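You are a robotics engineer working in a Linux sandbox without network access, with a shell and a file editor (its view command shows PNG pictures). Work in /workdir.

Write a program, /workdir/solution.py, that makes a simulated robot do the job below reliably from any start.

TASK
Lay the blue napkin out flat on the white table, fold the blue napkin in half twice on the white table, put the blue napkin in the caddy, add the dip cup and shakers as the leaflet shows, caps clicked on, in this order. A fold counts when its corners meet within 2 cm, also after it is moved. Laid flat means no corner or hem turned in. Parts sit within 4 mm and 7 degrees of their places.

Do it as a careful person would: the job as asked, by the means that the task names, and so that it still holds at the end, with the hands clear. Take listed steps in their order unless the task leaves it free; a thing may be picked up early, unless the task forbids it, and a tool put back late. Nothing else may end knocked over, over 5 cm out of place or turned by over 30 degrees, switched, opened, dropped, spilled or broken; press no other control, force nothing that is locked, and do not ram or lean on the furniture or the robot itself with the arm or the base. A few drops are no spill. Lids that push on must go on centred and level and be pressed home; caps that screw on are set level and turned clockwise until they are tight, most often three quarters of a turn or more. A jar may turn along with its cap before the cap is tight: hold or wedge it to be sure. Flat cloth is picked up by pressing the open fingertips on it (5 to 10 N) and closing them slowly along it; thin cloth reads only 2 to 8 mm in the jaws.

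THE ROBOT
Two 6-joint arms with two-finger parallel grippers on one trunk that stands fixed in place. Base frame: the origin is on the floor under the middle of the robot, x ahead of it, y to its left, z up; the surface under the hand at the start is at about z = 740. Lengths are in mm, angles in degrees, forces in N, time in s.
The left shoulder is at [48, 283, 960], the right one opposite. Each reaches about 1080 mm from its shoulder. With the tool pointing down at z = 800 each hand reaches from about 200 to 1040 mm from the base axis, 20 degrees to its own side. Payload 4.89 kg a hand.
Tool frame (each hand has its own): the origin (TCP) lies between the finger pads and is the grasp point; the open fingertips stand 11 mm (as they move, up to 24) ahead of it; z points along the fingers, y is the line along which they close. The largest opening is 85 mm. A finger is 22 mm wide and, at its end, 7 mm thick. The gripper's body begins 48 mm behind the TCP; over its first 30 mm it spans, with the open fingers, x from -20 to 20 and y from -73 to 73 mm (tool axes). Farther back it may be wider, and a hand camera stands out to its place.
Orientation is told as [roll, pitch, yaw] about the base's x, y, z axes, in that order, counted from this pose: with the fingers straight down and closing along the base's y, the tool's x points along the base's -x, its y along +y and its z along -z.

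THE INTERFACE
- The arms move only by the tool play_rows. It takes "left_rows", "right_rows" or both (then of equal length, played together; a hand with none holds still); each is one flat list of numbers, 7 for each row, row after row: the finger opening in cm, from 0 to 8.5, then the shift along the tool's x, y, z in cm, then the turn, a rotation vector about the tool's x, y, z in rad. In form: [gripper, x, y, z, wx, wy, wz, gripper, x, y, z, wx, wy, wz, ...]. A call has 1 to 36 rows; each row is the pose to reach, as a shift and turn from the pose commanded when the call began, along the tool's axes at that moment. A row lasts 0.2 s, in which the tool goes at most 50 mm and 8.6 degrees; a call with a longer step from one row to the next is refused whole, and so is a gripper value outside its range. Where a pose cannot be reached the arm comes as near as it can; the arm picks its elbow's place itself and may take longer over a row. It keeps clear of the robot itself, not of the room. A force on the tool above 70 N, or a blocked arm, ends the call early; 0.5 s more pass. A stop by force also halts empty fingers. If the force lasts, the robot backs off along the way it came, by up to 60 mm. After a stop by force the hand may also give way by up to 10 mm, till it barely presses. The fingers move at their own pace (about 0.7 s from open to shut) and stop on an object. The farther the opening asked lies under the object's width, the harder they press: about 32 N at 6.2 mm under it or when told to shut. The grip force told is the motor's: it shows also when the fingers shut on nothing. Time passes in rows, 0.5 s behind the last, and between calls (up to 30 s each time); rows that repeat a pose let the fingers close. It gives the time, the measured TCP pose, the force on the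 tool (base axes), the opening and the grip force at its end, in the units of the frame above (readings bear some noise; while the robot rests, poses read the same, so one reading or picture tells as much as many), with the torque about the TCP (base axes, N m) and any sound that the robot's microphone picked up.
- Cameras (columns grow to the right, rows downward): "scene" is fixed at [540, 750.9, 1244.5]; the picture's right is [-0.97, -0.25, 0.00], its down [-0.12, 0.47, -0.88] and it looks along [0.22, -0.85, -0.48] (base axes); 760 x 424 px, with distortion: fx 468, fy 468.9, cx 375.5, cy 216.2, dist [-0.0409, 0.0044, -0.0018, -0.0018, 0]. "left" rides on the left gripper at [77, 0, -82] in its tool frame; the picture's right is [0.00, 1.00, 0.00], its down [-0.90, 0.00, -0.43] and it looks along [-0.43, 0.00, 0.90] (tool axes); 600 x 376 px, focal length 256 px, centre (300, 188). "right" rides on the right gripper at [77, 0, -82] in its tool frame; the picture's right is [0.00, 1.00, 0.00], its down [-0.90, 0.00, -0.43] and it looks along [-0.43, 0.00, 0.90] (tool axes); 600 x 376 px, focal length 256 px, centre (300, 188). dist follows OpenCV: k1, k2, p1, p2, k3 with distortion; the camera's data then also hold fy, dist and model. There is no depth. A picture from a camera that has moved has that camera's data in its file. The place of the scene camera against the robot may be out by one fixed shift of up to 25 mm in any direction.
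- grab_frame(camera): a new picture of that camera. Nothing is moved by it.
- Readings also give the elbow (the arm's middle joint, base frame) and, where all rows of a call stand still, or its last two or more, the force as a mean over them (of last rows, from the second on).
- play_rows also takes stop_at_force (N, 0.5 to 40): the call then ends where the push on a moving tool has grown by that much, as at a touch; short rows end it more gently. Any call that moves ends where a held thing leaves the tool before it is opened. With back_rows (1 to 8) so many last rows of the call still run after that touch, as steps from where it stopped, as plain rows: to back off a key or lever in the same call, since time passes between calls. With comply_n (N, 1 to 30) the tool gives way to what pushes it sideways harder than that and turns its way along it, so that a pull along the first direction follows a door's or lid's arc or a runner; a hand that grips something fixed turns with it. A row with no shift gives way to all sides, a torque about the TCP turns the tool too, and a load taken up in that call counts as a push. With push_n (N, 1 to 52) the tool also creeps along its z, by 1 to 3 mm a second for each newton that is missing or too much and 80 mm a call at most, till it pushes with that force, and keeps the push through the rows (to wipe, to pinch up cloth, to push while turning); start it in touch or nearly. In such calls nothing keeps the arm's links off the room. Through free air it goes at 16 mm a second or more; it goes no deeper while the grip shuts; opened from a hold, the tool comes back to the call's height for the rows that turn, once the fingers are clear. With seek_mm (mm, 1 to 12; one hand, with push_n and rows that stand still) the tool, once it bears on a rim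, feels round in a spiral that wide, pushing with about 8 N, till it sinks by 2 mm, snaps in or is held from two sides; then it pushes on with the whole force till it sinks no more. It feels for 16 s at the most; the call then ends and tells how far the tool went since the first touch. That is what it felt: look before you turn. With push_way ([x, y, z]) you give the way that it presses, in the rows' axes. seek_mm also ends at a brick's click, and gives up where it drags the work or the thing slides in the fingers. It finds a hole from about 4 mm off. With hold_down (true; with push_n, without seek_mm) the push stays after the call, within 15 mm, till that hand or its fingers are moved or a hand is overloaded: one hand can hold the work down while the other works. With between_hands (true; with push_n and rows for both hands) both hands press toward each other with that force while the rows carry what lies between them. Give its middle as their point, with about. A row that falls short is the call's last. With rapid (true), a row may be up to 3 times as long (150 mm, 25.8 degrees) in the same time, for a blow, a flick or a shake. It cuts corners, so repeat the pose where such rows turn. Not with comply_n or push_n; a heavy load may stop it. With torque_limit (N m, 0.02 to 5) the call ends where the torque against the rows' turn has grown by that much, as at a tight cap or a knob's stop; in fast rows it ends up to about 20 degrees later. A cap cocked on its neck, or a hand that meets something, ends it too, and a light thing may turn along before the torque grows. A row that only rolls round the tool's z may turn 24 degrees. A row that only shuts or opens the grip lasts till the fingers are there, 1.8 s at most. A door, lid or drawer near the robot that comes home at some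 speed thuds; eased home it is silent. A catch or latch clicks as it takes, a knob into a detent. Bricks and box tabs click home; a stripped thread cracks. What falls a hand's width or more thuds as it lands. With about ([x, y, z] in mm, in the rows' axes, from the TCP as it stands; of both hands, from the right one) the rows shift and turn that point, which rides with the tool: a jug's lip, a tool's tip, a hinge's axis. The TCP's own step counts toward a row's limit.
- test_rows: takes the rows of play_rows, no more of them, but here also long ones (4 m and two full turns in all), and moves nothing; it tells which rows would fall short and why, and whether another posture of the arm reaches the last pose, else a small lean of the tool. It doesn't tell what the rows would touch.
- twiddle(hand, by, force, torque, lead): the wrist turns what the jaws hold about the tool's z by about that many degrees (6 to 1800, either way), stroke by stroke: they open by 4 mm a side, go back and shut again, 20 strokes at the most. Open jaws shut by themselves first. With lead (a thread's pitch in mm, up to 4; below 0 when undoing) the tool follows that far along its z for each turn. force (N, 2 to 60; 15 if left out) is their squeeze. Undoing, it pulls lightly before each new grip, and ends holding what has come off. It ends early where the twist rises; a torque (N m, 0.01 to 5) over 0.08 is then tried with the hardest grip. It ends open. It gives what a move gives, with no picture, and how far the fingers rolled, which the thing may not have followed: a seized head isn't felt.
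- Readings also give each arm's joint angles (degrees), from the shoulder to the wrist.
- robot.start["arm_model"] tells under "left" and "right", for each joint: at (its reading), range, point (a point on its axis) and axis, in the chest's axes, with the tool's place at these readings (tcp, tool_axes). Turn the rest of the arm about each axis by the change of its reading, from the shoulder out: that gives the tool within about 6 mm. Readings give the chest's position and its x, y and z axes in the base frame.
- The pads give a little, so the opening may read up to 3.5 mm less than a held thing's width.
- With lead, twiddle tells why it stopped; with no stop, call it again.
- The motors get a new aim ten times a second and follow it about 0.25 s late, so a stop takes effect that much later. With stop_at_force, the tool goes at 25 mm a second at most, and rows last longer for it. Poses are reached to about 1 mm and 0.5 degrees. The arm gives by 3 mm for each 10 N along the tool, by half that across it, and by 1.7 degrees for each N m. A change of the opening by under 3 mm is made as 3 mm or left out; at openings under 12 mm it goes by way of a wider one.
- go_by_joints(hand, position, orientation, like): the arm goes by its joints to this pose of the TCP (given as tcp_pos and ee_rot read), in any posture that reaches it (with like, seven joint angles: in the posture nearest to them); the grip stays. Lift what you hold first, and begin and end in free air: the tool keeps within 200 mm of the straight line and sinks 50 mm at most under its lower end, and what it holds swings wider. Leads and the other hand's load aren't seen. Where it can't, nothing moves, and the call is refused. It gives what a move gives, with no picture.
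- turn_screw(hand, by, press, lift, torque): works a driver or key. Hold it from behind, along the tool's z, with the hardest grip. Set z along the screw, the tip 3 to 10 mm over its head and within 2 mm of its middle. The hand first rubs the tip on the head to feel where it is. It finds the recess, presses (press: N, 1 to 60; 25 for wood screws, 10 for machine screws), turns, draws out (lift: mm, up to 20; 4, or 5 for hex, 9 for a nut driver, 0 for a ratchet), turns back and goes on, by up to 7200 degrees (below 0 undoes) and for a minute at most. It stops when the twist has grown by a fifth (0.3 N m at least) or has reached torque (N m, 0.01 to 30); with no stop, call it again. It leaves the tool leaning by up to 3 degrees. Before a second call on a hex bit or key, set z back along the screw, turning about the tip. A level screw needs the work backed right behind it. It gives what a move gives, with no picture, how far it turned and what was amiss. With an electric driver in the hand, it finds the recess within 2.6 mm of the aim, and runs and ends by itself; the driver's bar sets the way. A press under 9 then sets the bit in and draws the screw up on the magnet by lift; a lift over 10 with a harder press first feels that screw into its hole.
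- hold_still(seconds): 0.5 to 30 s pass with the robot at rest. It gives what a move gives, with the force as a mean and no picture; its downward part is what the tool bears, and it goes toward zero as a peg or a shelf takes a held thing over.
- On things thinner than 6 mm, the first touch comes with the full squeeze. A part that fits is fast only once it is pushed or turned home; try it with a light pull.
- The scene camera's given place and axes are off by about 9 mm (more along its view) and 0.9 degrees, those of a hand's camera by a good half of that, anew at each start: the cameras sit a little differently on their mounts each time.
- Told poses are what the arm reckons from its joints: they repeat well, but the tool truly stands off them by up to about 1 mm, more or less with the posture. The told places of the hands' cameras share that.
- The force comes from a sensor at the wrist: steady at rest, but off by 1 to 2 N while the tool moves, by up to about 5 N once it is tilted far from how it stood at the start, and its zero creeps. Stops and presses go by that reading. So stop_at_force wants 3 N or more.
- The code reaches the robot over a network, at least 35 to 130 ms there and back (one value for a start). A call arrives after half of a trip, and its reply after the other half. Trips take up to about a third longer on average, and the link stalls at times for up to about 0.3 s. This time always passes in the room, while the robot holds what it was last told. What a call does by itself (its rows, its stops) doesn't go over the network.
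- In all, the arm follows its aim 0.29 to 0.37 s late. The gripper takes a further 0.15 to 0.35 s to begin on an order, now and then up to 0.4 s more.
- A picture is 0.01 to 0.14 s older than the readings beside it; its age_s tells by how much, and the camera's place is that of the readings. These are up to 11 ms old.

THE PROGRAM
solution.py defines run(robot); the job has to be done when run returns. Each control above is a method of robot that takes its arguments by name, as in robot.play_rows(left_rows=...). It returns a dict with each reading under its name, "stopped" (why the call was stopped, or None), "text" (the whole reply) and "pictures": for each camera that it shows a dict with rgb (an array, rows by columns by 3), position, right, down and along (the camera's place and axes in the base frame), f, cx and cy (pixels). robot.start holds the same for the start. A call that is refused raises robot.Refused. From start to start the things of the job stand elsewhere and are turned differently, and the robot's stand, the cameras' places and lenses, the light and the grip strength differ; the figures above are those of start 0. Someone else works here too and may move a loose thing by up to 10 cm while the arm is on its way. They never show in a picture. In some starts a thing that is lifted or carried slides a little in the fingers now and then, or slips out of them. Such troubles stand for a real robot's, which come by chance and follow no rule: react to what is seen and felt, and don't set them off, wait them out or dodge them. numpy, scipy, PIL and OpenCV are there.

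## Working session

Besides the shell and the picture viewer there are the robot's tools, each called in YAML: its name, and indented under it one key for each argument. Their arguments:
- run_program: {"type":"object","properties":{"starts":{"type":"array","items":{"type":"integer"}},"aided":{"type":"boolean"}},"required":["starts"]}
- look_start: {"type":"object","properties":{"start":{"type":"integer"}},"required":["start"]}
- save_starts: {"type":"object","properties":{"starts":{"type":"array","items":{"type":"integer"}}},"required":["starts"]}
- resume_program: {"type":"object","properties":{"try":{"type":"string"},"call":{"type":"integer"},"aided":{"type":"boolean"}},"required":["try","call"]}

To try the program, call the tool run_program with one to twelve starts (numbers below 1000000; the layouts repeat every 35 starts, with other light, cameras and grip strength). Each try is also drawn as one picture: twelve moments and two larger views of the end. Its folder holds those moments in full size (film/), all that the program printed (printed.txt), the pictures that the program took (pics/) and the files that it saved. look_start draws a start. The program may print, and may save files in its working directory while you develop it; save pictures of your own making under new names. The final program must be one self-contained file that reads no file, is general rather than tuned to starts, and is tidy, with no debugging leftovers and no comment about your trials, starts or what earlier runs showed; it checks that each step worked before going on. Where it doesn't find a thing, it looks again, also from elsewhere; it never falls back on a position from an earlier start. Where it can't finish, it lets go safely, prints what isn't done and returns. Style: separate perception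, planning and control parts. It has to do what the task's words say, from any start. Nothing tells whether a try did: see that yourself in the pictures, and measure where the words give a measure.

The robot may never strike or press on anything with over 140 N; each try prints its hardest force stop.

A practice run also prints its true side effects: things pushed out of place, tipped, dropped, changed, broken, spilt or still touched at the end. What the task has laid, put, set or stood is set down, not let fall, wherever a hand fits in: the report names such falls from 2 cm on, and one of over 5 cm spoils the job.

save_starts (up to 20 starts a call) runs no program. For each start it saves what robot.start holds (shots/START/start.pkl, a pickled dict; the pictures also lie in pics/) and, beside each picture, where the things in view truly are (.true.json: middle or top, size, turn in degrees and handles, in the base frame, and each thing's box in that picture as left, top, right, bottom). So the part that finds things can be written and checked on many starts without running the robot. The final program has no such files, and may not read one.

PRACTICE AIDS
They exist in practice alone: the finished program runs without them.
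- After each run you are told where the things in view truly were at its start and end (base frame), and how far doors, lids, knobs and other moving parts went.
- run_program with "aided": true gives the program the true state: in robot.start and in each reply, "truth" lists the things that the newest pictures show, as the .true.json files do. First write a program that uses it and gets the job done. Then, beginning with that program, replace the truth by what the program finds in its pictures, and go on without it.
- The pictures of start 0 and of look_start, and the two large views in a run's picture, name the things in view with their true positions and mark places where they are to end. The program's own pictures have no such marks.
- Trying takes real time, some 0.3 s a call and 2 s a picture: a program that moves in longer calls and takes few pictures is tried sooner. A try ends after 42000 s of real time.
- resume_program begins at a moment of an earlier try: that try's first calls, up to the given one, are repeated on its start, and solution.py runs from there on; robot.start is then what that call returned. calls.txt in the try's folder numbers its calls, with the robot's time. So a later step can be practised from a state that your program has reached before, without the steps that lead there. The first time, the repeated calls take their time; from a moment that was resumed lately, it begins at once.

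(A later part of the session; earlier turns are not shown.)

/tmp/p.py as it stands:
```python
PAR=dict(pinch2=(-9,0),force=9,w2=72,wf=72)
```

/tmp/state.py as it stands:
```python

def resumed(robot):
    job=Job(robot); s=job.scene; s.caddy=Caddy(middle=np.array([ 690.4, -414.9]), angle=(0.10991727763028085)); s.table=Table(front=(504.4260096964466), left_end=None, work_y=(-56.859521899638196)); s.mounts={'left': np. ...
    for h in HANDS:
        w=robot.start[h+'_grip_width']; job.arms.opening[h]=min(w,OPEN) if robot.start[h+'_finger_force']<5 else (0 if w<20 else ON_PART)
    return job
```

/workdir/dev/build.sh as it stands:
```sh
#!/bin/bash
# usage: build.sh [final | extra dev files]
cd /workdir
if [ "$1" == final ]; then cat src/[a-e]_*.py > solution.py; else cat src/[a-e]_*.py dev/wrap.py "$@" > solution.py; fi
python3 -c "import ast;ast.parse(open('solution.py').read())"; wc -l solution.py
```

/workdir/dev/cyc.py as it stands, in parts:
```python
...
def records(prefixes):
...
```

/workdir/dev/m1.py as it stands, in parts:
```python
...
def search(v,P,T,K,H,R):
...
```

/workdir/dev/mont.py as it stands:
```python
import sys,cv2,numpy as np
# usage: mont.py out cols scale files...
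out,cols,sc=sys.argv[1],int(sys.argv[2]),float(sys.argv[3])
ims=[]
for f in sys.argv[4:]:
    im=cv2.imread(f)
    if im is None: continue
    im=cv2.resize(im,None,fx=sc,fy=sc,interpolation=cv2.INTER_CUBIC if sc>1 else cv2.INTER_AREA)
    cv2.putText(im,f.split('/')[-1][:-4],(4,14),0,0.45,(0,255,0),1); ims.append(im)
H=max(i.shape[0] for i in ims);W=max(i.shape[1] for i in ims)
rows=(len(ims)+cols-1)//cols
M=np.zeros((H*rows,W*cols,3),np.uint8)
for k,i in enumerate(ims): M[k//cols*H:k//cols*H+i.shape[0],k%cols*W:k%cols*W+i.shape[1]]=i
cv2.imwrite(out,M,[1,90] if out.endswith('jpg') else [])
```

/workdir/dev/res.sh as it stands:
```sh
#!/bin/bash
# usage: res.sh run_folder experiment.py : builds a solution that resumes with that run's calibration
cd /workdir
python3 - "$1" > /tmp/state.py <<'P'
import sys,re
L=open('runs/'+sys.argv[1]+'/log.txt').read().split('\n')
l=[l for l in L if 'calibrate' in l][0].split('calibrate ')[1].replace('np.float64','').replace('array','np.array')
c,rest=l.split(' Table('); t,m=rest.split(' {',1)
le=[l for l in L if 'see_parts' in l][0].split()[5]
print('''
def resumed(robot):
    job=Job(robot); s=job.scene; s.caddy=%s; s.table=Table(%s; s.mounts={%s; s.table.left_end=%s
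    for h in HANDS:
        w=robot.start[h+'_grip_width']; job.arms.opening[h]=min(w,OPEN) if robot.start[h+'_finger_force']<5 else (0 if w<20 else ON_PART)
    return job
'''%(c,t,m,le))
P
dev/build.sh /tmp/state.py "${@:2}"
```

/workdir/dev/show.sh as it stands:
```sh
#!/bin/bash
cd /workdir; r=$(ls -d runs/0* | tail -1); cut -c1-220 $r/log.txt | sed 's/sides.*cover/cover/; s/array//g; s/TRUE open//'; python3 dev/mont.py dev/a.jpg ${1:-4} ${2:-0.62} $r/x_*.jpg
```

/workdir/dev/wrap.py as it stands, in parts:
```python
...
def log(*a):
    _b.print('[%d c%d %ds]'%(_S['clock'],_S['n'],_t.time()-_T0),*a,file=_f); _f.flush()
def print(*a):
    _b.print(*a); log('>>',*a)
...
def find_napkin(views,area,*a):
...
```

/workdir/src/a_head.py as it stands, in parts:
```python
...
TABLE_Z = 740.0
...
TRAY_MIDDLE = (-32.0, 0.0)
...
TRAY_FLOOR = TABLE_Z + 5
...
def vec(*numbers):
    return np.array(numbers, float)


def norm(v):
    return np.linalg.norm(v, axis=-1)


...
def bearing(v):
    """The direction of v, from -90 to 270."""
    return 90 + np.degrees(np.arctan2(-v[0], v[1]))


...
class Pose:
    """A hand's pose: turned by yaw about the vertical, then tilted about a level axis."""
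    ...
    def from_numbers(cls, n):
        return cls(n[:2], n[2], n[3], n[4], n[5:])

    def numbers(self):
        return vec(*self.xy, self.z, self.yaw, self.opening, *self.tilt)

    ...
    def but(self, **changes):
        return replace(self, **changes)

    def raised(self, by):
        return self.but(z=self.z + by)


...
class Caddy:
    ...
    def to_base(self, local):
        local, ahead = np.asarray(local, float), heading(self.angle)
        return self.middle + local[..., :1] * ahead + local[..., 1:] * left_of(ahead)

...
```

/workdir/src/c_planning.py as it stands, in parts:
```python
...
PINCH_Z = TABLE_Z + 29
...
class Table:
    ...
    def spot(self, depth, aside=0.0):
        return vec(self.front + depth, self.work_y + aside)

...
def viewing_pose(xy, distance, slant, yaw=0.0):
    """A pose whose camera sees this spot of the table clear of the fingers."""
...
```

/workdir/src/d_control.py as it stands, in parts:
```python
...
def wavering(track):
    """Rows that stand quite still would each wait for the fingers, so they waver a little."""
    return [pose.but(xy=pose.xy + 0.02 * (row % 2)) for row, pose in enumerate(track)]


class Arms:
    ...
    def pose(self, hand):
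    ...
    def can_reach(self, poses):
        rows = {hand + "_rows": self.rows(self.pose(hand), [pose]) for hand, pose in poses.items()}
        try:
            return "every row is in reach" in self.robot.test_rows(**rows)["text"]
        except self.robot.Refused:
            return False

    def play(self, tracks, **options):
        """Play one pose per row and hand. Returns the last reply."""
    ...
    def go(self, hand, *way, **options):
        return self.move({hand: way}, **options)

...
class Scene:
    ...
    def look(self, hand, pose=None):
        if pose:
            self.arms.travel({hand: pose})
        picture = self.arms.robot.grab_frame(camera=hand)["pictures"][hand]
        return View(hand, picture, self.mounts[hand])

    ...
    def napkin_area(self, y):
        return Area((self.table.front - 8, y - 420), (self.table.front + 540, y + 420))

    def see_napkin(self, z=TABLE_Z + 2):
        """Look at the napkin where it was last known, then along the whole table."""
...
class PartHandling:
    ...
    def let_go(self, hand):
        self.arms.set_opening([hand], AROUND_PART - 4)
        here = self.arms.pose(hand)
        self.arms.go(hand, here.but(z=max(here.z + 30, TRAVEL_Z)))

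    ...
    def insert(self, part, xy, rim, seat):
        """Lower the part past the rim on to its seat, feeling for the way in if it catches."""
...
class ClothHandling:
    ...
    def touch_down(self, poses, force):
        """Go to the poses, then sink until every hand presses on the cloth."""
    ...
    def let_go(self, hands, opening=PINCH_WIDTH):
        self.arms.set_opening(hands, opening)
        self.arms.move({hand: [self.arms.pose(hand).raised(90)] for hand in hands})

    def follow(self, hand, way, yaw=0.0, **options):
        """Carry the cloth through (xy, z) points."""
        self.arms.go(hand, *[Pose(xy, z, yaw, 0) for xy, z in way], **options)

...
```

View /workdir/dev/a.jpg

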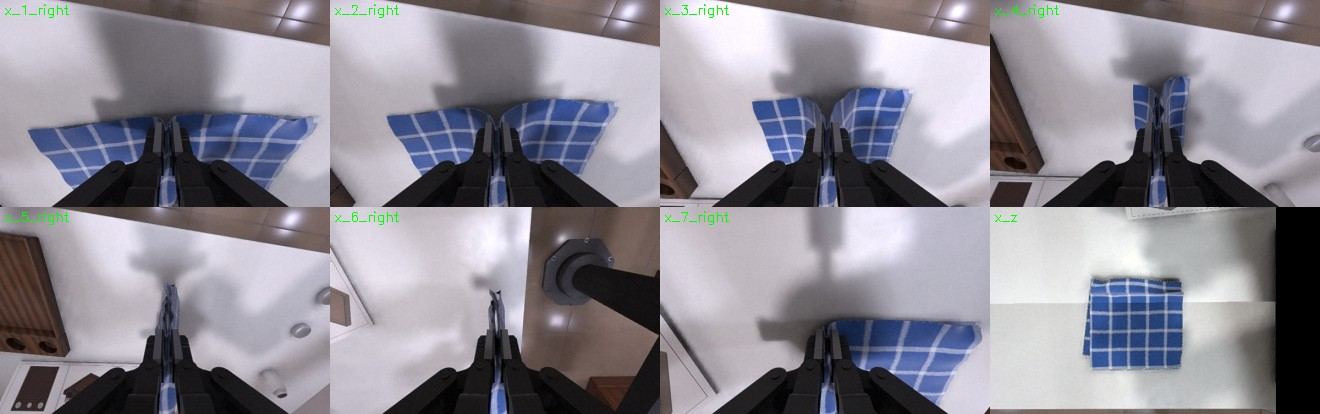

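```bash
cd /workdir && cat > dev/tt.py <<'E'
import sys,re; sys.path.insert(0,'/workdir/dev')
from cyc import *
f=lambda K:' '.join('%3d,%3d,%3d'%tuple(v) for v in (K[:3]-K[3])*(1,-R['side'],1))
for R in records(sys.argv[1:]):
    if 'T' in R and R['gF2']<35:
        L=[l for l in open(R['dir']+'/log.txt') if ' pinch ' in l and R['F2']['call']<int(re.search(r' c(\d+)',l)[1])<R['T']['call']]
        o=R['order']; print(R['name'],'side',R['side'],'w',L[0].split()[-1][:-1],'F2',f(np.array(R['F2']['K'])[o]),'| T',f(np.array(R['T']['K'])[o]))
        print('       ',' | '.join(k+' '+f(np.array(v)[o]) for k,v in R['peek'].items()))
E
python3 dev/tt.py 038; python3 dev/fs.py 038 F2,T 38_100.2,38_115.1,38_118.1,38_118.2,38_104.1 2>&1 | tail -3; cat dev/fs.py
```

```text
38_100.0 side 1 w 2.9 F2   3, 10, -3  10, 12,  2 -18, -4, -1 | T -17, -8, -2 -16,-10, -1 -16, -2,  1
        pinch   1, 10, -2   8, 11,  5 -18, -4,  0 | hang  11,-18,-21  14,-19,-22   6,-14,-26 | laid -17, -7, -2 -16, -9, -1 -16, -2,  2
38_100.2 side 1 w 4.8 F2   7, -2, -8   2, -6, -8  -1,  0, -7 | T -77, 16, -1 -59,  3, -4 -79,  8,  0
        pinch   7, -2, -8   3, -5, -8  -1,  0, -7 | hang  30,  5,  4  25,-11,  2  19, -7, -2 | laid -76, 16, -1 -59,  3, -4 -79,  8,  1
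38_102.0 side 1 w 2.3 F2   5, -3, -2   4, -6, -2  -6,  2, -1 | T  -1,  1, -4   1,  3, -2  -3,  5, -1
        pinch   4, -3, -2   3, -6, -2  -6,  2, -1 | hang  48, 13,  7  24, -8, -3  21, -5, -7 | laid  -1,  1, -4   1,  3, -2  -2,  5, -1
38_104.1 side -1 w 2.9 F2  19,  2, -6   9,  0, -6   3, -3, -1 | T -16,-14, -4  -8, -5, -3  -7, -7,  7
        pinch  11,  1, -6   1, -1, -6  -4, -4,  1 | hang  25,-13,-14  16, -4,-11   7,-10,-12 | laid -17,-14, -4  -9, -5, -3  -6, -7,  8
38_108.1 side 1 w 2.9 F2  -8, 14,-12 -24,  3,-13 -24,  5,-13 | T -13,  9,-14 -15, 15,-14 -16, 13,-13
        pinch  -6, 14,-12 -22,  4,-12 -22,  6,-12 | hang  28, 28,-10  21, 17,-18  18,  4,-21 | laid -13,  9,-14 -16, 15,-14 -17, 13,-13
38_115.1 side 1 w 1.6 F2   5,  1, -6  -1, -3, -6  -5,  3, -5 | T -21,-10,  0 -100,-194,  2 -110,-32,-21
        pinch  -2, -1, -6 -12, -6, -6 -14,  0, -5 | hang  22, 22, -5  58,-205, -6  -9,-43,-103 | laid -21,-10,  0 -100,-194,  1 -110,-32,-21
38_116.1 side 1 w 2.9 F2   8,  4, -7  -4, -1, -8  -5,  8, -8 | T  -2,  4, -9  -5,  8,-10  -6,  9, -7
        pinch   9,  4, -7  -4,  0, -8  -5,  8, -8 | hang   9,  9,  3  14,  0, -4   7,  5, -7 | laid  -3,  4, -9  -6,  8,-10  -7,  8, -7
38_117.0 side 1 w 4.4 F2   6, -1, -2  -1, -9, -2  -2,  1, -1 | T  -6, -5,-16  -5, -5,-15  -7, -1,-10
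        pinch   6, -1, -2  -1, -9, -2  -2,  1, -1 | hang  23, -1, -3  19,-11, -8  11, -6,-10 | laid  -7, -4,-15  -6, -4,-14  -8,  0, -9
38_118.1 side 1 w 4.5 F2  12,  5, -6  -4,  1, -6  -4,  0, -6 | T -20,-12, -2 -26,-16, -2 -25,-17, -1
        pinch   9,  5, -5  -7,  1, -5  -7,  0, -5 | hang  34,-27,-34  13,-33,-48  -2,-38,-45 | laid -21,-11, -1 -27,-15, -1 -26,-16,  0
38_118.2 side 1 w 2.5 F2  16,  2, -9   2, -2, -9   3, -1, -7 | T  -9,-22,-10 -12,-16, -9  -9,-13, -9
        pinch  11,  3,-12  -2, -2,-12  -1, -1, -9 | hang  17, -7,  0   3,-14,-12   0,-27,-10 | laid -10,-22,-10 -13,-16, -9 -10,-13, -8
38_120.0 side -1 w 2.9 F2  11, -1, -5   6, -1, -4   0,  1, -3 | T   2, -5, -5   1,  0, -5  -1, -1, -4
        pinch  11, -1, -5   5, -1, -4  -1,  0, -3 | hang  42, -7,  0  18,  1, -6   9,  0, -6 | laid   2, -5, -5   2,  0, -5   0, -1, -4
  File "/workdir/dev/fs.py", line 16, in <module>
    H=max(i.shape[0] for i in rows); lines=[[]]
ValueError: max() iterable argument is empty
# sheet of states: fs.py PREFIXES STAGES [names]
exec(open('dev/off.py').read())
sys.path.insert(0,'dev'); from cyc import records
rows=[]
for R in records(sys.argv[1].split(',')):
    if sys.argv[3:] and not any(n in R['name'] for n in sys.argv[3:]): continue
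    for k in sys.argv[2].split(','):
        if k not in R: continue
        call=R[k]['call']; G=grabs(R['dir']); call=max(g for g in G if g<=call); z={'flat':742,'F1':744,'F2':746,'T':751}[k]
        s=scene_at(R['dir'],call,z,1 if k=='T' else 2); n=s.napkin
        half=vec(*{'flat':(190,190),'F1':(120,190)}.get(k,(120,120)))
        s.area=Area(n.middle-half,n.middle+half,0.8); im=picture(s,z)
        for j,q in enumerate(np.array(R[k]['K'])[R.get('order',[0,1,2,3])]):
            p=(vec(*q[:2])-s.area.low)/.8; cv2.circle(im,(int(p[1]),int(p[0])),2,[(0,0,255),(0,160,255),(0,255,0),(255,0,255)][j],-1)
        im=im[::-1,::-1].copy(); cv2.putText(im,'%s %s %.0f'%(R['name'],k,R.get('g'+k,R.get('g1',0))),(4,16),0,0.55,(0,0,255),2); rows.append(im)
H=max(i.shape[0] for i in rows); lines=[[]]
for i in rows:
    if sum(j.shape[1] for j in lines[-1])+i.shape[1]>1900: lines.append([])
    lines[-1].append(cv2.copyMakeBorder(i,0,H-i.shape[0],0,0,0))
lines=[np.hstack(l) for l in lines]; W=max(l.shape[1] for l in lines)
cv2.imwrite('dev/a.jpg',np.vstack([cv2.copyMakeBorder(l,0,0,0,W-l.shape[1],0) for l in lines]),[1,85])
```

```bash
cd /workdir && cat > dev/j6.py <<'E'
def _K(): return np.array(_S['truth']['blue napkin'][0]['own_corners']).astype(int)
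def shot(job,name,c):
    p=job.arms.robot.grab_frame(camera=c)['pictures'][c]['rgb'][:,:,::-1]
    cv2.imwrite('x_%s.jpg'%name,cv2.resize(p,(600,376)))
    r=job.arms.readings; K=_K(); log(name,r['right_grip_width'],r['right_finger_force'],r['right_tcp_pos'],K.tolist(),'gap %.0f'%norm(K[:,None]-K[None]).max())
def custom(robot):
    job=resumed(robot); s=job.scene; c=job.cloth; arms=job.arms; table=s.table; h='right'
    n=s.see_napkin(746)
    a=bearing(n.ahead); start=Pose(n.middle,PINCH_Z-4,a+90,80); mid=start.but(xy=table.spot(135),yaw=-90.0); end=mid.but(xy=table.spot(n.size[0]/2-PAR['over']))
    c.touch_down({h:start},PAR['f'])
    for p,q,k in((start,mid,30),(mid,end,8)):
        here=arms.pose(h).numbers(); ch=q.numbers()-p.numbers()
        arms.play({h:wavering([Pose.from_numbers(here+x*ch) for x in np.minimum(np.arange(1,k+3)/k,1)])},push_n=PAR['f']); shot(job,'a%d'%k,h)
    arms.go(h,arms.pose(h).raised(60))
    shot(job,'b',h)
    t=PAR['tilt']; tip=vec(table.front-PAR['gap'],table.work_y); fw,dn=np.sin(np.radians(t)),np.cos(np.radians(t))
    grip=Pose(tip-(24*fw,0),TABLE_Z+PAR['z']+24*dn,-90.0,60,(0.0,-t))
    back=grip.but(xy=grip.xy-(60*fw,0),z=grip.z+60*dn)
    log(arms.can_reach({h:grip}))
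    arms.go(h,back.raised(70),back); arms.go(h,grip,stop_at_force=6); shot(job,'c',h)
    arms.play({h:wavering([grip.but(opening=60*(1-x)) for x in np.minimum(np.arange(1,9)/6,1)])}); shot(job,'d',h)
    g=grip.but(opening=0)
    arms.go(h,g.but(z=g.z+60,xy=g.xy+(15,0)),g.but(z=900,xy=g.xy+(50,0),tilt=(0,-15)),Pose(g.xy+(40,0),950,-90.0,0),step=30); shot(job,'e','scene')
    caddy=s.caddy
    lay = [(caddy.to_base((x, 0)), z) for x, z in ((-189, 950), (-199, 860), (-149, 815), (-69, 800), (1, 785), (38, 775))]
    c.follow(h,lay,-90+caddy.angle,step=30); shot(job,'f',h)
    c.let_go([h],26)
    n=find_napkin([s.look("right", viewing_pose(s.caddy.to_base(TRAY_MIDDLE), 330, 5))],s.napkin_area(s.caddy.middle[1]), TRAY_FLOOR + 6); shot(job,'g',h)
E
echo "PAR=dict(over=26,f=4,tilt=60,gap=6,z=4)" > /tmp/p.py; dev/res.sh 038_start108 /tmp/p.py dev/j6.py; tail -1 runs/044_start108/calls.txt
```

```text
1815 solution.py
179 366.1 s play_rows
```

resume_program:
  try: "044_start108"
  call: 179
  aided: true

```text
start 108: the program ran to its end; ended at 399 s after 17 calls; force stops 0; side effects: none; picture: runs/045_start108/film.png
truly, at the start (base frame, mm): blue napkin middle [796.0, 136.0, 757.0], its own corners [[706.0, 178.0, 741.0], [705.0, 79.0, 752.0], [851.0, 62.0, 741.0], [832.0, 231.0, 741.0]], 25% lying open; white table top [820.0, -105.0, 740.0], turned 0.0 degrees; caddy top [657.0, -415.0, 745.0], turned -90.0 degrees; salt shaker middle [846.0, 278.0, 775.0], turned 5.0 degrees; pepper shaker middle [553.0, 413.0, 775.0], turned 178.0 degrees; dip cup middle [670.0, 398.0, 762.0], turned -56.0 degrees; shaker cap middle [578.0, 220.0, 748.0], turned -108.0 degrees; shaker cap middle [607.0, 93.0, 748.0], turned 56.0 degrees
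truly, at the end (base frame, mm): blue napkin middle [557.0, -51.0, 742.0], its own corners [[644.0, 34.0, 741.0], [640.0, 31.0, 742.0], [629.0, 22.0, 741.0], [633.0, 11.0, 741.0]], 27% lying open; white table top [820.0, -105.0, 740.0], turned 0.0 degrees; caddy top [657.0, -415.0, 745.0], turned -90.0 degrees; salt shaker middle [846.0, 278.0, 775.0], turned 5.0 degrees; pepper shaker middle [553.0, 413.0, 775.0], turned 178.0 degrees; dip cup middle [670.0, 398.0, 762.0], turned -56.0 degrees; shaker cap middle [578.0, 269.0, 748.0], turned -108.0 degrees; shaker cap middle [673.0, 269.0, 748.0], turned 56.0 degrees
EXC
```

```bash
cd /workdir && dev/show.sh 4 0.62
```

```text
[371 c4 239s] napkin [659.9 -45.9] size [165. 182.] ang 0 cover 0.247  0.26 top 765 K [[576, -136, 741], [580, -133, 742], [591, -123, 741], [587, -113, 741]] near [5, 5, 11, 11] 
[391 c11 297s] a30 79.6 1.4 [640.0, -56.8, 755.8] [[721, 34, 741], [717, 31, 742], [706, 22, 741], [710, 11, 741]] gap 25
[394 c13 309s] a8 79.9 1.0 [561.9, -56.0, 755.5] [[646, 34, 741], [641, 31, 742], [630, 22, 741], [634, 11, 741]] gap 26
[395 c15 314s] b 79.2 0.0 [561.4, -56.1, 812.8] [[644, 34, 741], [640, 31, 742], [629, 22, 741], [633, 11, 741]] gap 25
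[395 c16 314s] True
[398 c17 318s]    note: play_rows right hand out of reach, approached as far as the arm can: row 10 (row 10: the arm would meet the robot's body; short by 31.0 mm and 0.0 degrees)
[398 c17 318s] Traceback (most recent call last):
  File "solution.py", line 1776, in run
    try: (globals().get('custom') or _run)(_R(robot))
         ~~~~~~~~~~~~~~~~~~~~~~~~~~~~~~~~~^^^^^^^^^^^
  File "solution.py", line 1807, in custom
    arms.go(h,back.raised(70),back); arms.go(h,grip,stop_at_force=6); shot(job,'c',h)
    ~~~~~~~^^^^^^^^^^^^^^^^^^^^^^^^
  File "solution.py", line 1047, in go
    return self.move({hand: way}, **options)
           ~~~~~~~~~^^^^^^^^^^^^^^^^^^^^^^^^
  File "solution.py", line 1043, in move
    raise Setback("a hand fell short of its way")
<run_path>.Setback: a hand fell short of its way

[398 c17 318s] END  0.27 top 757 K [[644, 34, 741], [640, 31, 742], [629, 22, 741], [633, 11, 741]] near [5, 5, 12, 12] max 25
```

View /workdir/dev/a.jpg

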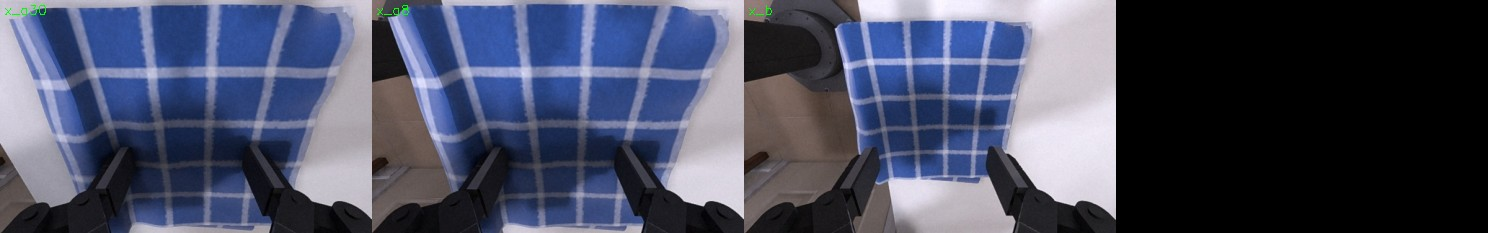

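```bash
cd /workdir; wc -l src/*.py; cat src/a_head.py; cat src/c_planning.py
```

```text
  150 src/a_head.py
  461 src/b_perception.py
  344 src/c_planning.py
  564 src/d_control.py
  182 src/e_job.py
 1701 total
"""Lay the napkin flat, fold it twice, put it in the caddy, add the cup and the capped shakers.

Lengths are in mm and angles in degrees, in the robot's base frame.
The parts of this file: geometry, perception, planning, control, the job.
"""
import itertools
from collections import Counter
from dataclasses import dataclass, replace

import cv2
import numpy as np
from scipy.ndimage import map_coordinates, maximum_filter1d, uniform_filter1d
from scipy.optimize import least_squares
from scipy.spatial.transform import Rotation

HANDS = ("left", "right")
SIDE = {"left": 1, "right": -1}
OTHER = {"left": "right", "right": "left"}
TABLE_Z = 740.0
OPEN = 85.0

NAPKIN_SIDE = 333.0
STRIPE_PITCH = 33.2
STRIPE_HALF_WIDTH = 2.5

CADDY_HALF = np.array([140.0, 108.0])
CADDY_TOP = TABLE_Z + 27
TRAY_MIDDLE = (-32.0, 0.0)
TRAY_HALF = 102.0
TRAY_FLOOR = TABLE_Z + 5
WELL_FLOOR = TABLE_Z + 8

CUP, SALT, PEPPER, CAP = "dip cup", "salt shaker", "pepper shaker", "shaker cap"
KINDS = (CUP, SALT, PEPPER, CAP, CAP)
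HEIGHT = {CUP: 44.0, SALT: 70.0, PEPPER: 70.0, CAP: 16.0}
PART_RADIUS = 20.0
CAP_FOOT = WELL_FLOOR + 60

# The leaflet's order and places, in the caddy's frame (x towards the wells).
WELLS = {CUP: (108.0, 0.0), SALT: (108.0, 74.0), PEPPER: (108.0, -74.0)}


class Setback(Exception):
    """A step did not work; it can be tried again after a new look."""


class GiveUp(Exception):
    """The job cannot be finished."""


# --------------------------------------------------------------------------------------
# Geometry
# --------------------------------------------------------------------------------------

def vec(*numbers):
    return np.array(numbers, float)


def norm(v):
    return np.linalg.norm(v, axis=-1)


def unit(v):
    return v / np.maximum(norm(v), 1e-9)[..., None]


def left_of(v):
    return np.stack([-v[..., 1], v[..., 0]], -1)


def heading(degrees):
    angle = np.radians(degrees)
    return np.stack([np.cos(angle), np.sin(angle)], -1)


def bearing(v):
    """The direction of v, from -90 to 270."""
    return 90 + np.degrees(np.arctan2(-v[0], v[1]))


def at_height(xy, z):
    xy = np.asarray(xy, float)
    return np.concatenate([xy, np.broadcast_to(z, xy.shape[:-1])[..., None]], -1)


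def turn(rotation_vector):
    return Rotation.from_rotvec(np.radians(rotation_vector)).as_matrix()


FINGERS_DOWN = np.diag([-1.0, 1.0, -1.0])


@dataclass(frozen=True)
class Pose:
    """A hand's pose: turned by yaw about the vertical, then tilted about a level axis."""

    xy: np.ndarray
    z: float
    yaw: float = 0.0
    opening: float = OPEN
    tilt: np.ndarray = (0.0, 0.0)

    @classmethod
    def from_numbers(cls, n):
        return cls(n[:2], n[2], n[3], n[4], n[5:])

    def numbers(self):
        return vec(*self.xy, self.z, self.yaw, self.opening, *self.tilt)

    def position(self):
        return vec(*self.xy, self.z)

    def axes(self):
        return turn([*self.tilt, 0]) @ turn([0, 0, self.yaw]) @ FINGERS_DOWN

    def but(self, **changes):
        return replace(self, **changes)

    def raised(self, by):
        return self.but(z=self.z + by)


@dataclass
class Caddy:
    middle: np.ndarray
    angle: float

    def to_base(self, local):
        local, ahead = np.asarray(local, float), heading(self.angle)
        return self.middle + local[..., :1] * ahead + local[..., 1:] * left_of(ahead)

    def to_local(self, xy):
        ahead = heading(self.angle)
        return (xy - self.middle) @ np.stack([ahead, left_of(ahead)], 1)

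    def distance(self, xy):
        return norm(np.maximum(abs(self.to_local(xy)) - CADDY_HALF, 0))


@dataclass(eq=False)
class Part:
    kind: str
    xy: np.ndarray
    foot: float = TABLE_Z

    @property
    def top(self):
        return self.foot + HEIGHT[self.kind]


# --------------------------------------------------------------------------------------
# Planning
# --------------------------------------------------------------------------------------

ARM_BASE = {hand: vec(60, 420 * SIDE[hand], 960) for hand in HANDS}
REST = {hand: Pose(vec(420, 430 * SIDE[hand]), 1020) for hand in HANDS}
CAMERA = vec(77, 0, -82)
FINGERTIP = 22.0
TRAVEL_Z = 890.0

GRIP_HEIGHT = {CUP: 45.0, SALT: 48.0, PEPPER: 48.0, CAP: 24.5}
AROUND_PART = 58.0
ON_PART = 34.0
SEATING_YAW = 90.0

PINCH_Z = TABLE_Z + 29
PINCH_WIDTH = 40.0
HEM_DEPTH = 13.0
HEM_INSET = 30.0
TOP_LAYER_DEPTH = 28.0
NAPKIN_MARGIN = 10.0
V = dict(b1=0, tilt1=0, d2=0, tilt2=0, pinch2=(4, 14), lean=6)


@dataclass
class Pinch:
    """Press the open fingers on the cloth, move by `slide`, then shut while moving by `shift`."""

    pose: Pose
    slide: np.ndarray = (0.0, 0.0)
    shift: np.ndarray = (0.0, 0.0)


@dataclass
class Table:
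    front: float
    left_end: float
    work_y: float

    @property
    def back(self):
        """The far side of the strip in which the napkin is worked."""
        return self.front + NAPKIN_MARGIN + NAPKIN_SIDE

    def spot(self, depth, aside=0.0):
        return vec(self.front + depth, self.work_y + aside)

    def is_in_the_way(self, part):
        return part.xy[1] < self.work_y + 290

    def is_by_leaflet(self, xy):
        return (xy[..., 0] > self.back) & (xy[..., 1] < self.work_y + 135)


def wrist_joints(hand, pose):
    """Where the arm's three wrist joints are, from the forearm's end to the hand."""
    pointing = pose.axes()[:, 2]
    last = pose.position() - 242 * pointing
    x, y, _ = last - ARM_BASE[hand]
    swing = np.arctan2(y, x) + SIDE[hand] * np.arcsin(127 / max(np.hypot(x, y), 127))
    aside = at_height(left_of(heading(np.degrees(swing))), 0.0)
    middle = last - 100 * unit(np.cross(pointing, aside))
    return np.array([middle + 127 * SIDE[hand] * aside, middle, last])


def within_reach(hand, pose):
    """Whether the upper arm and forearm together span the way to the wrist."""
    return norm(wrist_joints(hand, pose)[0] - ARM_BASE[hand]) < 806


def arms_clear(poses):
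    left, right = (wrist_joints(hand, poses[hand]) for hand in HANDS)
    return norm(left[:, None] - right).min() > 140


def made_reachable(hand, pose):
    """The pose, leant away from the shoulder and then drawn in, no more than is needed."""
    outward = unit(pose.xy - ARM_BASE[hand][:2])
    for step in range(80):
        candidate = pose.but(tilt=pose.tilt - left_of(outward) * 2 * min(step, 18),
                             xy=pose.xy - outward * 10 * max(step - 18, 0))
        if within_reach(hand, candidate):
            break
    return candidate


def nearer_hand(xy):
    return "left" if xy[1] > 0 else "right"


def viewing_pose(xy, distance, slant, yaw=0.0):
    """A pose whose camera sees this spot of the table clear of the fingers."""
    ahead = heading(yaw)
    pose = Pose(xy, TABLE_Z, yaw, tilt=left_of(ahead) * (15.5 - slant))
    down, forward = heading(slant)
    position = pose.position() - distance * at_height(ahead * forward, -down) - pose.axes() @ CAMERA
    return pose.but(xy=position[:2], z=position[2])


def closing_along(direction, preferred=0.0):
    """The yaw nearest to the preferred one at which the fingers close along this direction."""
    return (bearing(direction) - preferred) % 180 - 90 + preferred


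def hand_frame(offsets, yaw):
    """Distances across the fingers and along their closing line."""
    return abs(offsets @ np.stack([heading(yaw), left_of(heading(yaw))], 1))


def finger_room(scene, part, xy, yaw):
    """The gap round the open hand, were it to grip the part at this spot."""
    grip_z = part.foot + GRIP_HEIGHT[part.kind]
    boxes = ((grip_z - FINGERTIP, (11, AROUND_PART / 2 + 10)), (grip_z + 8, (20, 68)))
    gaps = [norm(np.maximum(hand_frame(other.xy - xy, yaw) - half, 0)) - PART_RADIUS
            for other in scene.parts if other is not part
            for bottom, half in boxes if other.top > bottom - 5]
    tips = xy + np.array([a * 11 * heading(yaw) + b * left_of(heading(yaw))
                          for a in (-1, 0, 1) for b in (-37, -25, 25, 37)])
    if part.foot < TRAY_FLOOR:
        gaps.append(scene.caddy.distance(tips).min())
    if scene.napkin:
        gaps.append(scene.napkin.distance(tips).min())
    return min(gaps + [30.0])


def plan_grip_yaw(scene, part):
    """The yaw with most room for the fingers, or None if the part is hemmed in."""
    yaw = max(range(-90, 91, 5), key=lambda a: finger_room(scene, part, part.xy, a) - abs(a) / 30)
    return yaw if finger_room(scene, part, part.xy, yaw) > 2 else None


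def can_pick(hand, xy):
    return within_reach(hand, Pose(xy, TRAVEL_Z))


def plan_free_spot(scene, part, yaw, spots, liked):
    """The spot with most room round it; among roomy ones, the nearest to the liked one."""
    def room(xy):
        gaps = [norm(other.xy - xy) for other in scene.parts if other is not part]
        gaps.append(scene.napkin.distance(xy[None])[0] + 25 if scene.napkin else np.inf)
        return min(gaps + [95, 55 + 4 * finger_room(scene, part, xy, yaw)])

    return max(spots, key=lambda xy: room(xy) - 0.02 * norm(xy - liked))


def plan_parking(scene, part, yaw):
    table = scene.table
    spots = Area((table.front + 45, table.work_y + 325), (table.front + 400, table.left_end - 38), 12)
    reached = [xy for xy in spots.cells.reshape(-1, 2) if can_pick("left", xy)]
    return plan_free_spot(scene, part, yaw, reached, part.xy)


def plan_relay(scene, part, yaw):
    """A spot that both hands reach."""
    table = scene.table
    spots = Area(table.spot(110, -130), table.spot(230, 130), 20).cells.reshape(-1, 2)
    reached = [xy for xy in spots if all(can_pick(hand, xy) for hand in HANDS)]
    return plan_free_spot(scene, part, yaw, reached, table.spot(170, -80))


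def clear_height(scene, part, points, yaw):
    """The lowest height at which the carried part's foot and the hand pass these points."""
    height = np.where(scene.caddy.distance(points) < 45, CADDY_TOP, TABLE_Z)
    if scene.napkin:
        near = scene.napkin.distance(points) < 35
        height = np.maximum(height, np.where(near, TABLE_Z + 58, TABLE_Z))
    for other in scene.parts:
        if other is not part:
            local = hand_frame(points - other.xy, yaw)
            for half, below in (((42, 56), 0), ((48, 88), GRIP_HEIGHT[part.kind] + 8)):
                near = (local < half).all(-1)
                height = np.maximum(height, np.where(near, other.top - below, TABLE_Z))
    return height + 13


def plan_carry(scene, part, hand, goal, yaw):
    """A low way to the goal, round things rather than over them: points and foot heights."""
    def way(via):
        corners = (part.xy, via, goal)
        points = np.vstack([np.linspace(a, b, int(norm(b - a) / 20) + 2)[:-1]
                            for a, b in zip(corners, corners[1:])] + [goal])
        return points, maximum_filter1d(clear_height(scene, part, points, yaw), 3)

    table = scene.table
    low, high = np.minimum(part.xy, goal) - 120, np.maximum(part.xy, goal) + 120
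    low[0], high[0] = table.front + 35, table.back - 50
    high[1] = min(high[1], table.left_end - 35)
    vias = [xy for xy in Area(low, high, 35).cells.reshape(-1, 2) if can_pick(hand, xy)]
    return min(map(way, [(part.xy + goal) / 2] + vias), key=lambda w: (w[1] - TABLE_Z + 10).sum())


def can_pinch(scene, hand, pose):
    """Whether the fingers land on the table there, with the hand clear of everything else."""
    table = scene.table
    ahead, aside = abs(heading(pose.yaw))
    tips, body = 11 * ahead + (pose.opening / 2 + 7) * aside, 20 * ahead + 73 * aside
    x, y = pose.xy
    before_leaflet = (x + tips < table.back + 12 and x + body < table.back + 42
                      or y > table.work_y + 200)
    return (x > table.front + 5 and before_leaflet
            and within_reach(hand, pose.raised(30))
            and scene.caddy.distance(pose.xy) > pose.opening / 2 + 22
            and all(norm(part.xy - pose.xy) > 65 for part in scene.parts))


def tip_pinch(napkin, tip):
    inward = napkin.inward(tip)
    return Pose(tip + 12 * inward, PINCH_Z + 4, closing_along(inward), 36)


def plan_tip_pinch(scene, hand, merit, avoid=()):
    """The pinch at the outline's point of highest merit that the hand can get at, or None."""
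    napkin = scene.napkin
    for tip in napkin.outline[np.argsort(-merit)][::3]:
        if all(norm(tip - spot) > 50 for spot in avoid):
            pose = tip_pinch(napkin, tip)
            if can_pinch(scene, hand, pose):
                return Pinch(pose)
    return None


def side_corner_merit(napkin, held):
    """For a napkin dragged out from one point: how far each outline point stands out sideways."""
    reach = norm(napkin.outline - held)
    trailing = napkin.outline[reach.argmax()]
    sideways = abs((napkin.outline - trailing) @ left_of(unit(held - trailing)))
    return sideways + 3 * napkin.sharpness() - 5 * np.maximum(220 - reach, 0)


def plan_hem_pinches(scene):
    """Two-handed pinches across the napkin's hems; long ones facing the robot come first.

    Where the napkin is mostly doubled, both fingers go on the cloth to take the top layer alone.
    """
    napkin, plans = scene.napkin, []
    depth = HEM_DEPTH if napkin.cover > 0.57 else TOP_LAYER_DEPTH
    facing_bonus = np.clip(250 * (1 - napkin.cover), 10, 50)
    for start, end in napkin.hems():
        along = unit(end - start)
        inward = left_of(along)
        spots = [napkin.edge_point(xy, -inward) + depth * inward
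                 for xy in (start + HEM_INSET * along, end - HEM_INSET * along)]
        for left, right in (spots, spots[::-1]):
            askew = bearing(left - right) - 90
            poses = {hand: Pose(xy, PINCH_Z, closing_along(inward, askew / 2 - 20 * SIDE[hand]), 38)
                     for hand, xy in zip(HANDS, (left, right))}
            if (abs(askew) < 105 and arms_clear(poses)
                    and all(can_pinch(scene, hand, pose) for hand, pose in poses.items())):
                plans.append((norm(end - start) + facing_bonus * inward[0], poses))
    plans.sort(key=lambda plan: -plan[0])
    return [{hand: Pinch(pose) for hand, pose in poses.items()} for _, poses in plans]


def plan_pull(scene):
    """First and last poses that pull an open napkin up to the table's front, if it's far off."""
    napkin = scene.napkin
    near_right, _, _, near_left = napkin.corners()
    wipes = {}
    for hand, share in zip(HANDS, (0.85, 0.15)):
        hem = napkin.edge_point(near_right + share * (near_left - near_right), -napkin.ahead)
        start = Pose(hem + 35 * napkin.ahead, PINCH_Z, 0.0, PINCH_WIDTH)
        spare = max(hem[0] - scene.table.front - NAPKIN_MARGIN, 0)
        wipes[hand] = start, start.but(xy=start.xy - (spare, 0))
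    return wipes if max(norm(a.xy - b.xy) for a, b in wipes.values()) > 8 else None


def plan_stroke(scene, hand, mark):
    """A first and a last pose between which the fingers spread and one sweeps out over the hem."""
    start = Pose(mark.place - np.clip(2 * mark.short + 18, 40, 76) * mark.outward, PINCH_Z,
                 closing_along(mark.outward, -20 * SIDE[hand]), 0)
    for held_back in range(0, 17, 4):
        end = start.but(xy=mark.place - (38 + held_back) * mark.outward, opening=80)
        if can_pinch(scene, hand, end):
            return start, end
    return None


def plan_smoothing(scene, marks, strokes):
    """Strokes for the worst curls, one for each hand if both fit. Counts them in `strokes`."""
    wipes = {}
    for index in sorted(range(len(marks)), key=lambda i: -marks[i].short / (1 + strokes[i])):
        mark = marks[index]
        if mark.short < 6 or strokes[index] >= 2:
            continue
        if mark.place[0] > scene.table.back + 8 and not wipes and plan_pull(scene):
            return plan_pull(scene)
        hand = nearer_hand(mark.place - scene.napkin.middle)
        stroke = hand not in wipes and plan_stroke(scene, hand, mark)
        if stroke and wipes:
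            beside = wipes[OTHER[hand]][1]
            if (norm(beside.xy - stroke[1].xy) < 215
                    or not arms_clear({hand: stroke[1], OTHER[hand]: beside})):
                continue
        if stroke:
            wipes[hand] = stroke
            strokes[index] += 1
    return wipes


def plan_first_fold(napkin):
    """Pinches on the middles of the left and right hems."""
    return {hand: Pinch(Pose(end - HEM_DEPTH * outward - V["b1"] * napkin.ahead, PINCH_Z,
                             closing_along(left_of(outward), -90 * SIDE[hand]), PINCH_WIDTH))
            for hand, (end, outward) in zip(HANDS, napkin.crease_ends(False))}


def crease_hand(table):
    """The hand that reaches over the other for the second fold with more room between them."""
    return OTHER[nearer_hand(table.spot(0))]


def plan_second_fold(napkin, far_hand):
    """Pinches on the middles of the crease and of the open side, whose two layers are shoved up."""
    (crease, ahead), (hems, _) = napkin.crease_ends(True)
    yaw, lean = bearing(ahead), V["lean"] * left_of(ahead)
    far = Pose(crease - 10 * ahead, PINCH_Z, yaw - 180 * SIDE[far_hand], V.get('wf', PINCH_WIDTH), lean)
    xy = hems - V["pinch2"][0] * ahead + V["d2"] * SIDE[far_hand] * left_of(ahead)
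    near = Pose(xy, PINCH_Z, yaw, V.get("w2", PINCH_WIDTH), -lean)
    return {far_hand: Pinch(far), OTHER[far_hand]: Pinch(near, slide=V["pinch2"][1] * ahead)}


def plan_scoop(napkin):
    """A pinch across the far edge that takes all layers: the outer finger sweeps them inward."""
    edge = napkin.edge_point(napkin.middle + napkin.ahead * napkin.size[0] / 2, napkin.ahead)
    pose = Pose(edge - 2 * napkin.ahead, PINCH_Z, closing_along(napkin.ahead, 90), 32, 3 * napkin.left)
    return Pinch(pose, shift=-14 * napkin.ahead)


def plan_top_pinch(scene, hand, avoid):
    """A pinch with both fingers on the cloth, which takes its top layer alone; None if none fits."""
    napkin, caddy = scene.napkin, scene.caddy
    spots = Area(napkin.middle - 200, napkin.middle + 200, 10).cells.reshape(-1, 2)
    spots = spots[napkin.distance(spots) == 0]
    depths = norm(spots[:, None] - napkin.outline).min(1)
    for xy in spots[np.argsort(abs(depths - 40) + 0.1 * spots[:, 0])]:
        if any(norm(xy - spot) < 30 for spot in avoid):
            continue
        pose = Pose(xy, PINCH_Z + 12, 0.0, PINCH_WIDTH)
        in_tray = abs(caddy.to_local(xy) - TRAY_MIDDLE).max() < TRAY_HALF - 40
        if in_tray and within_reach(hand, pose.raised(150)) or can_pinch(scene, hand, pose):
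            return Pinch(pose)
    return None
```

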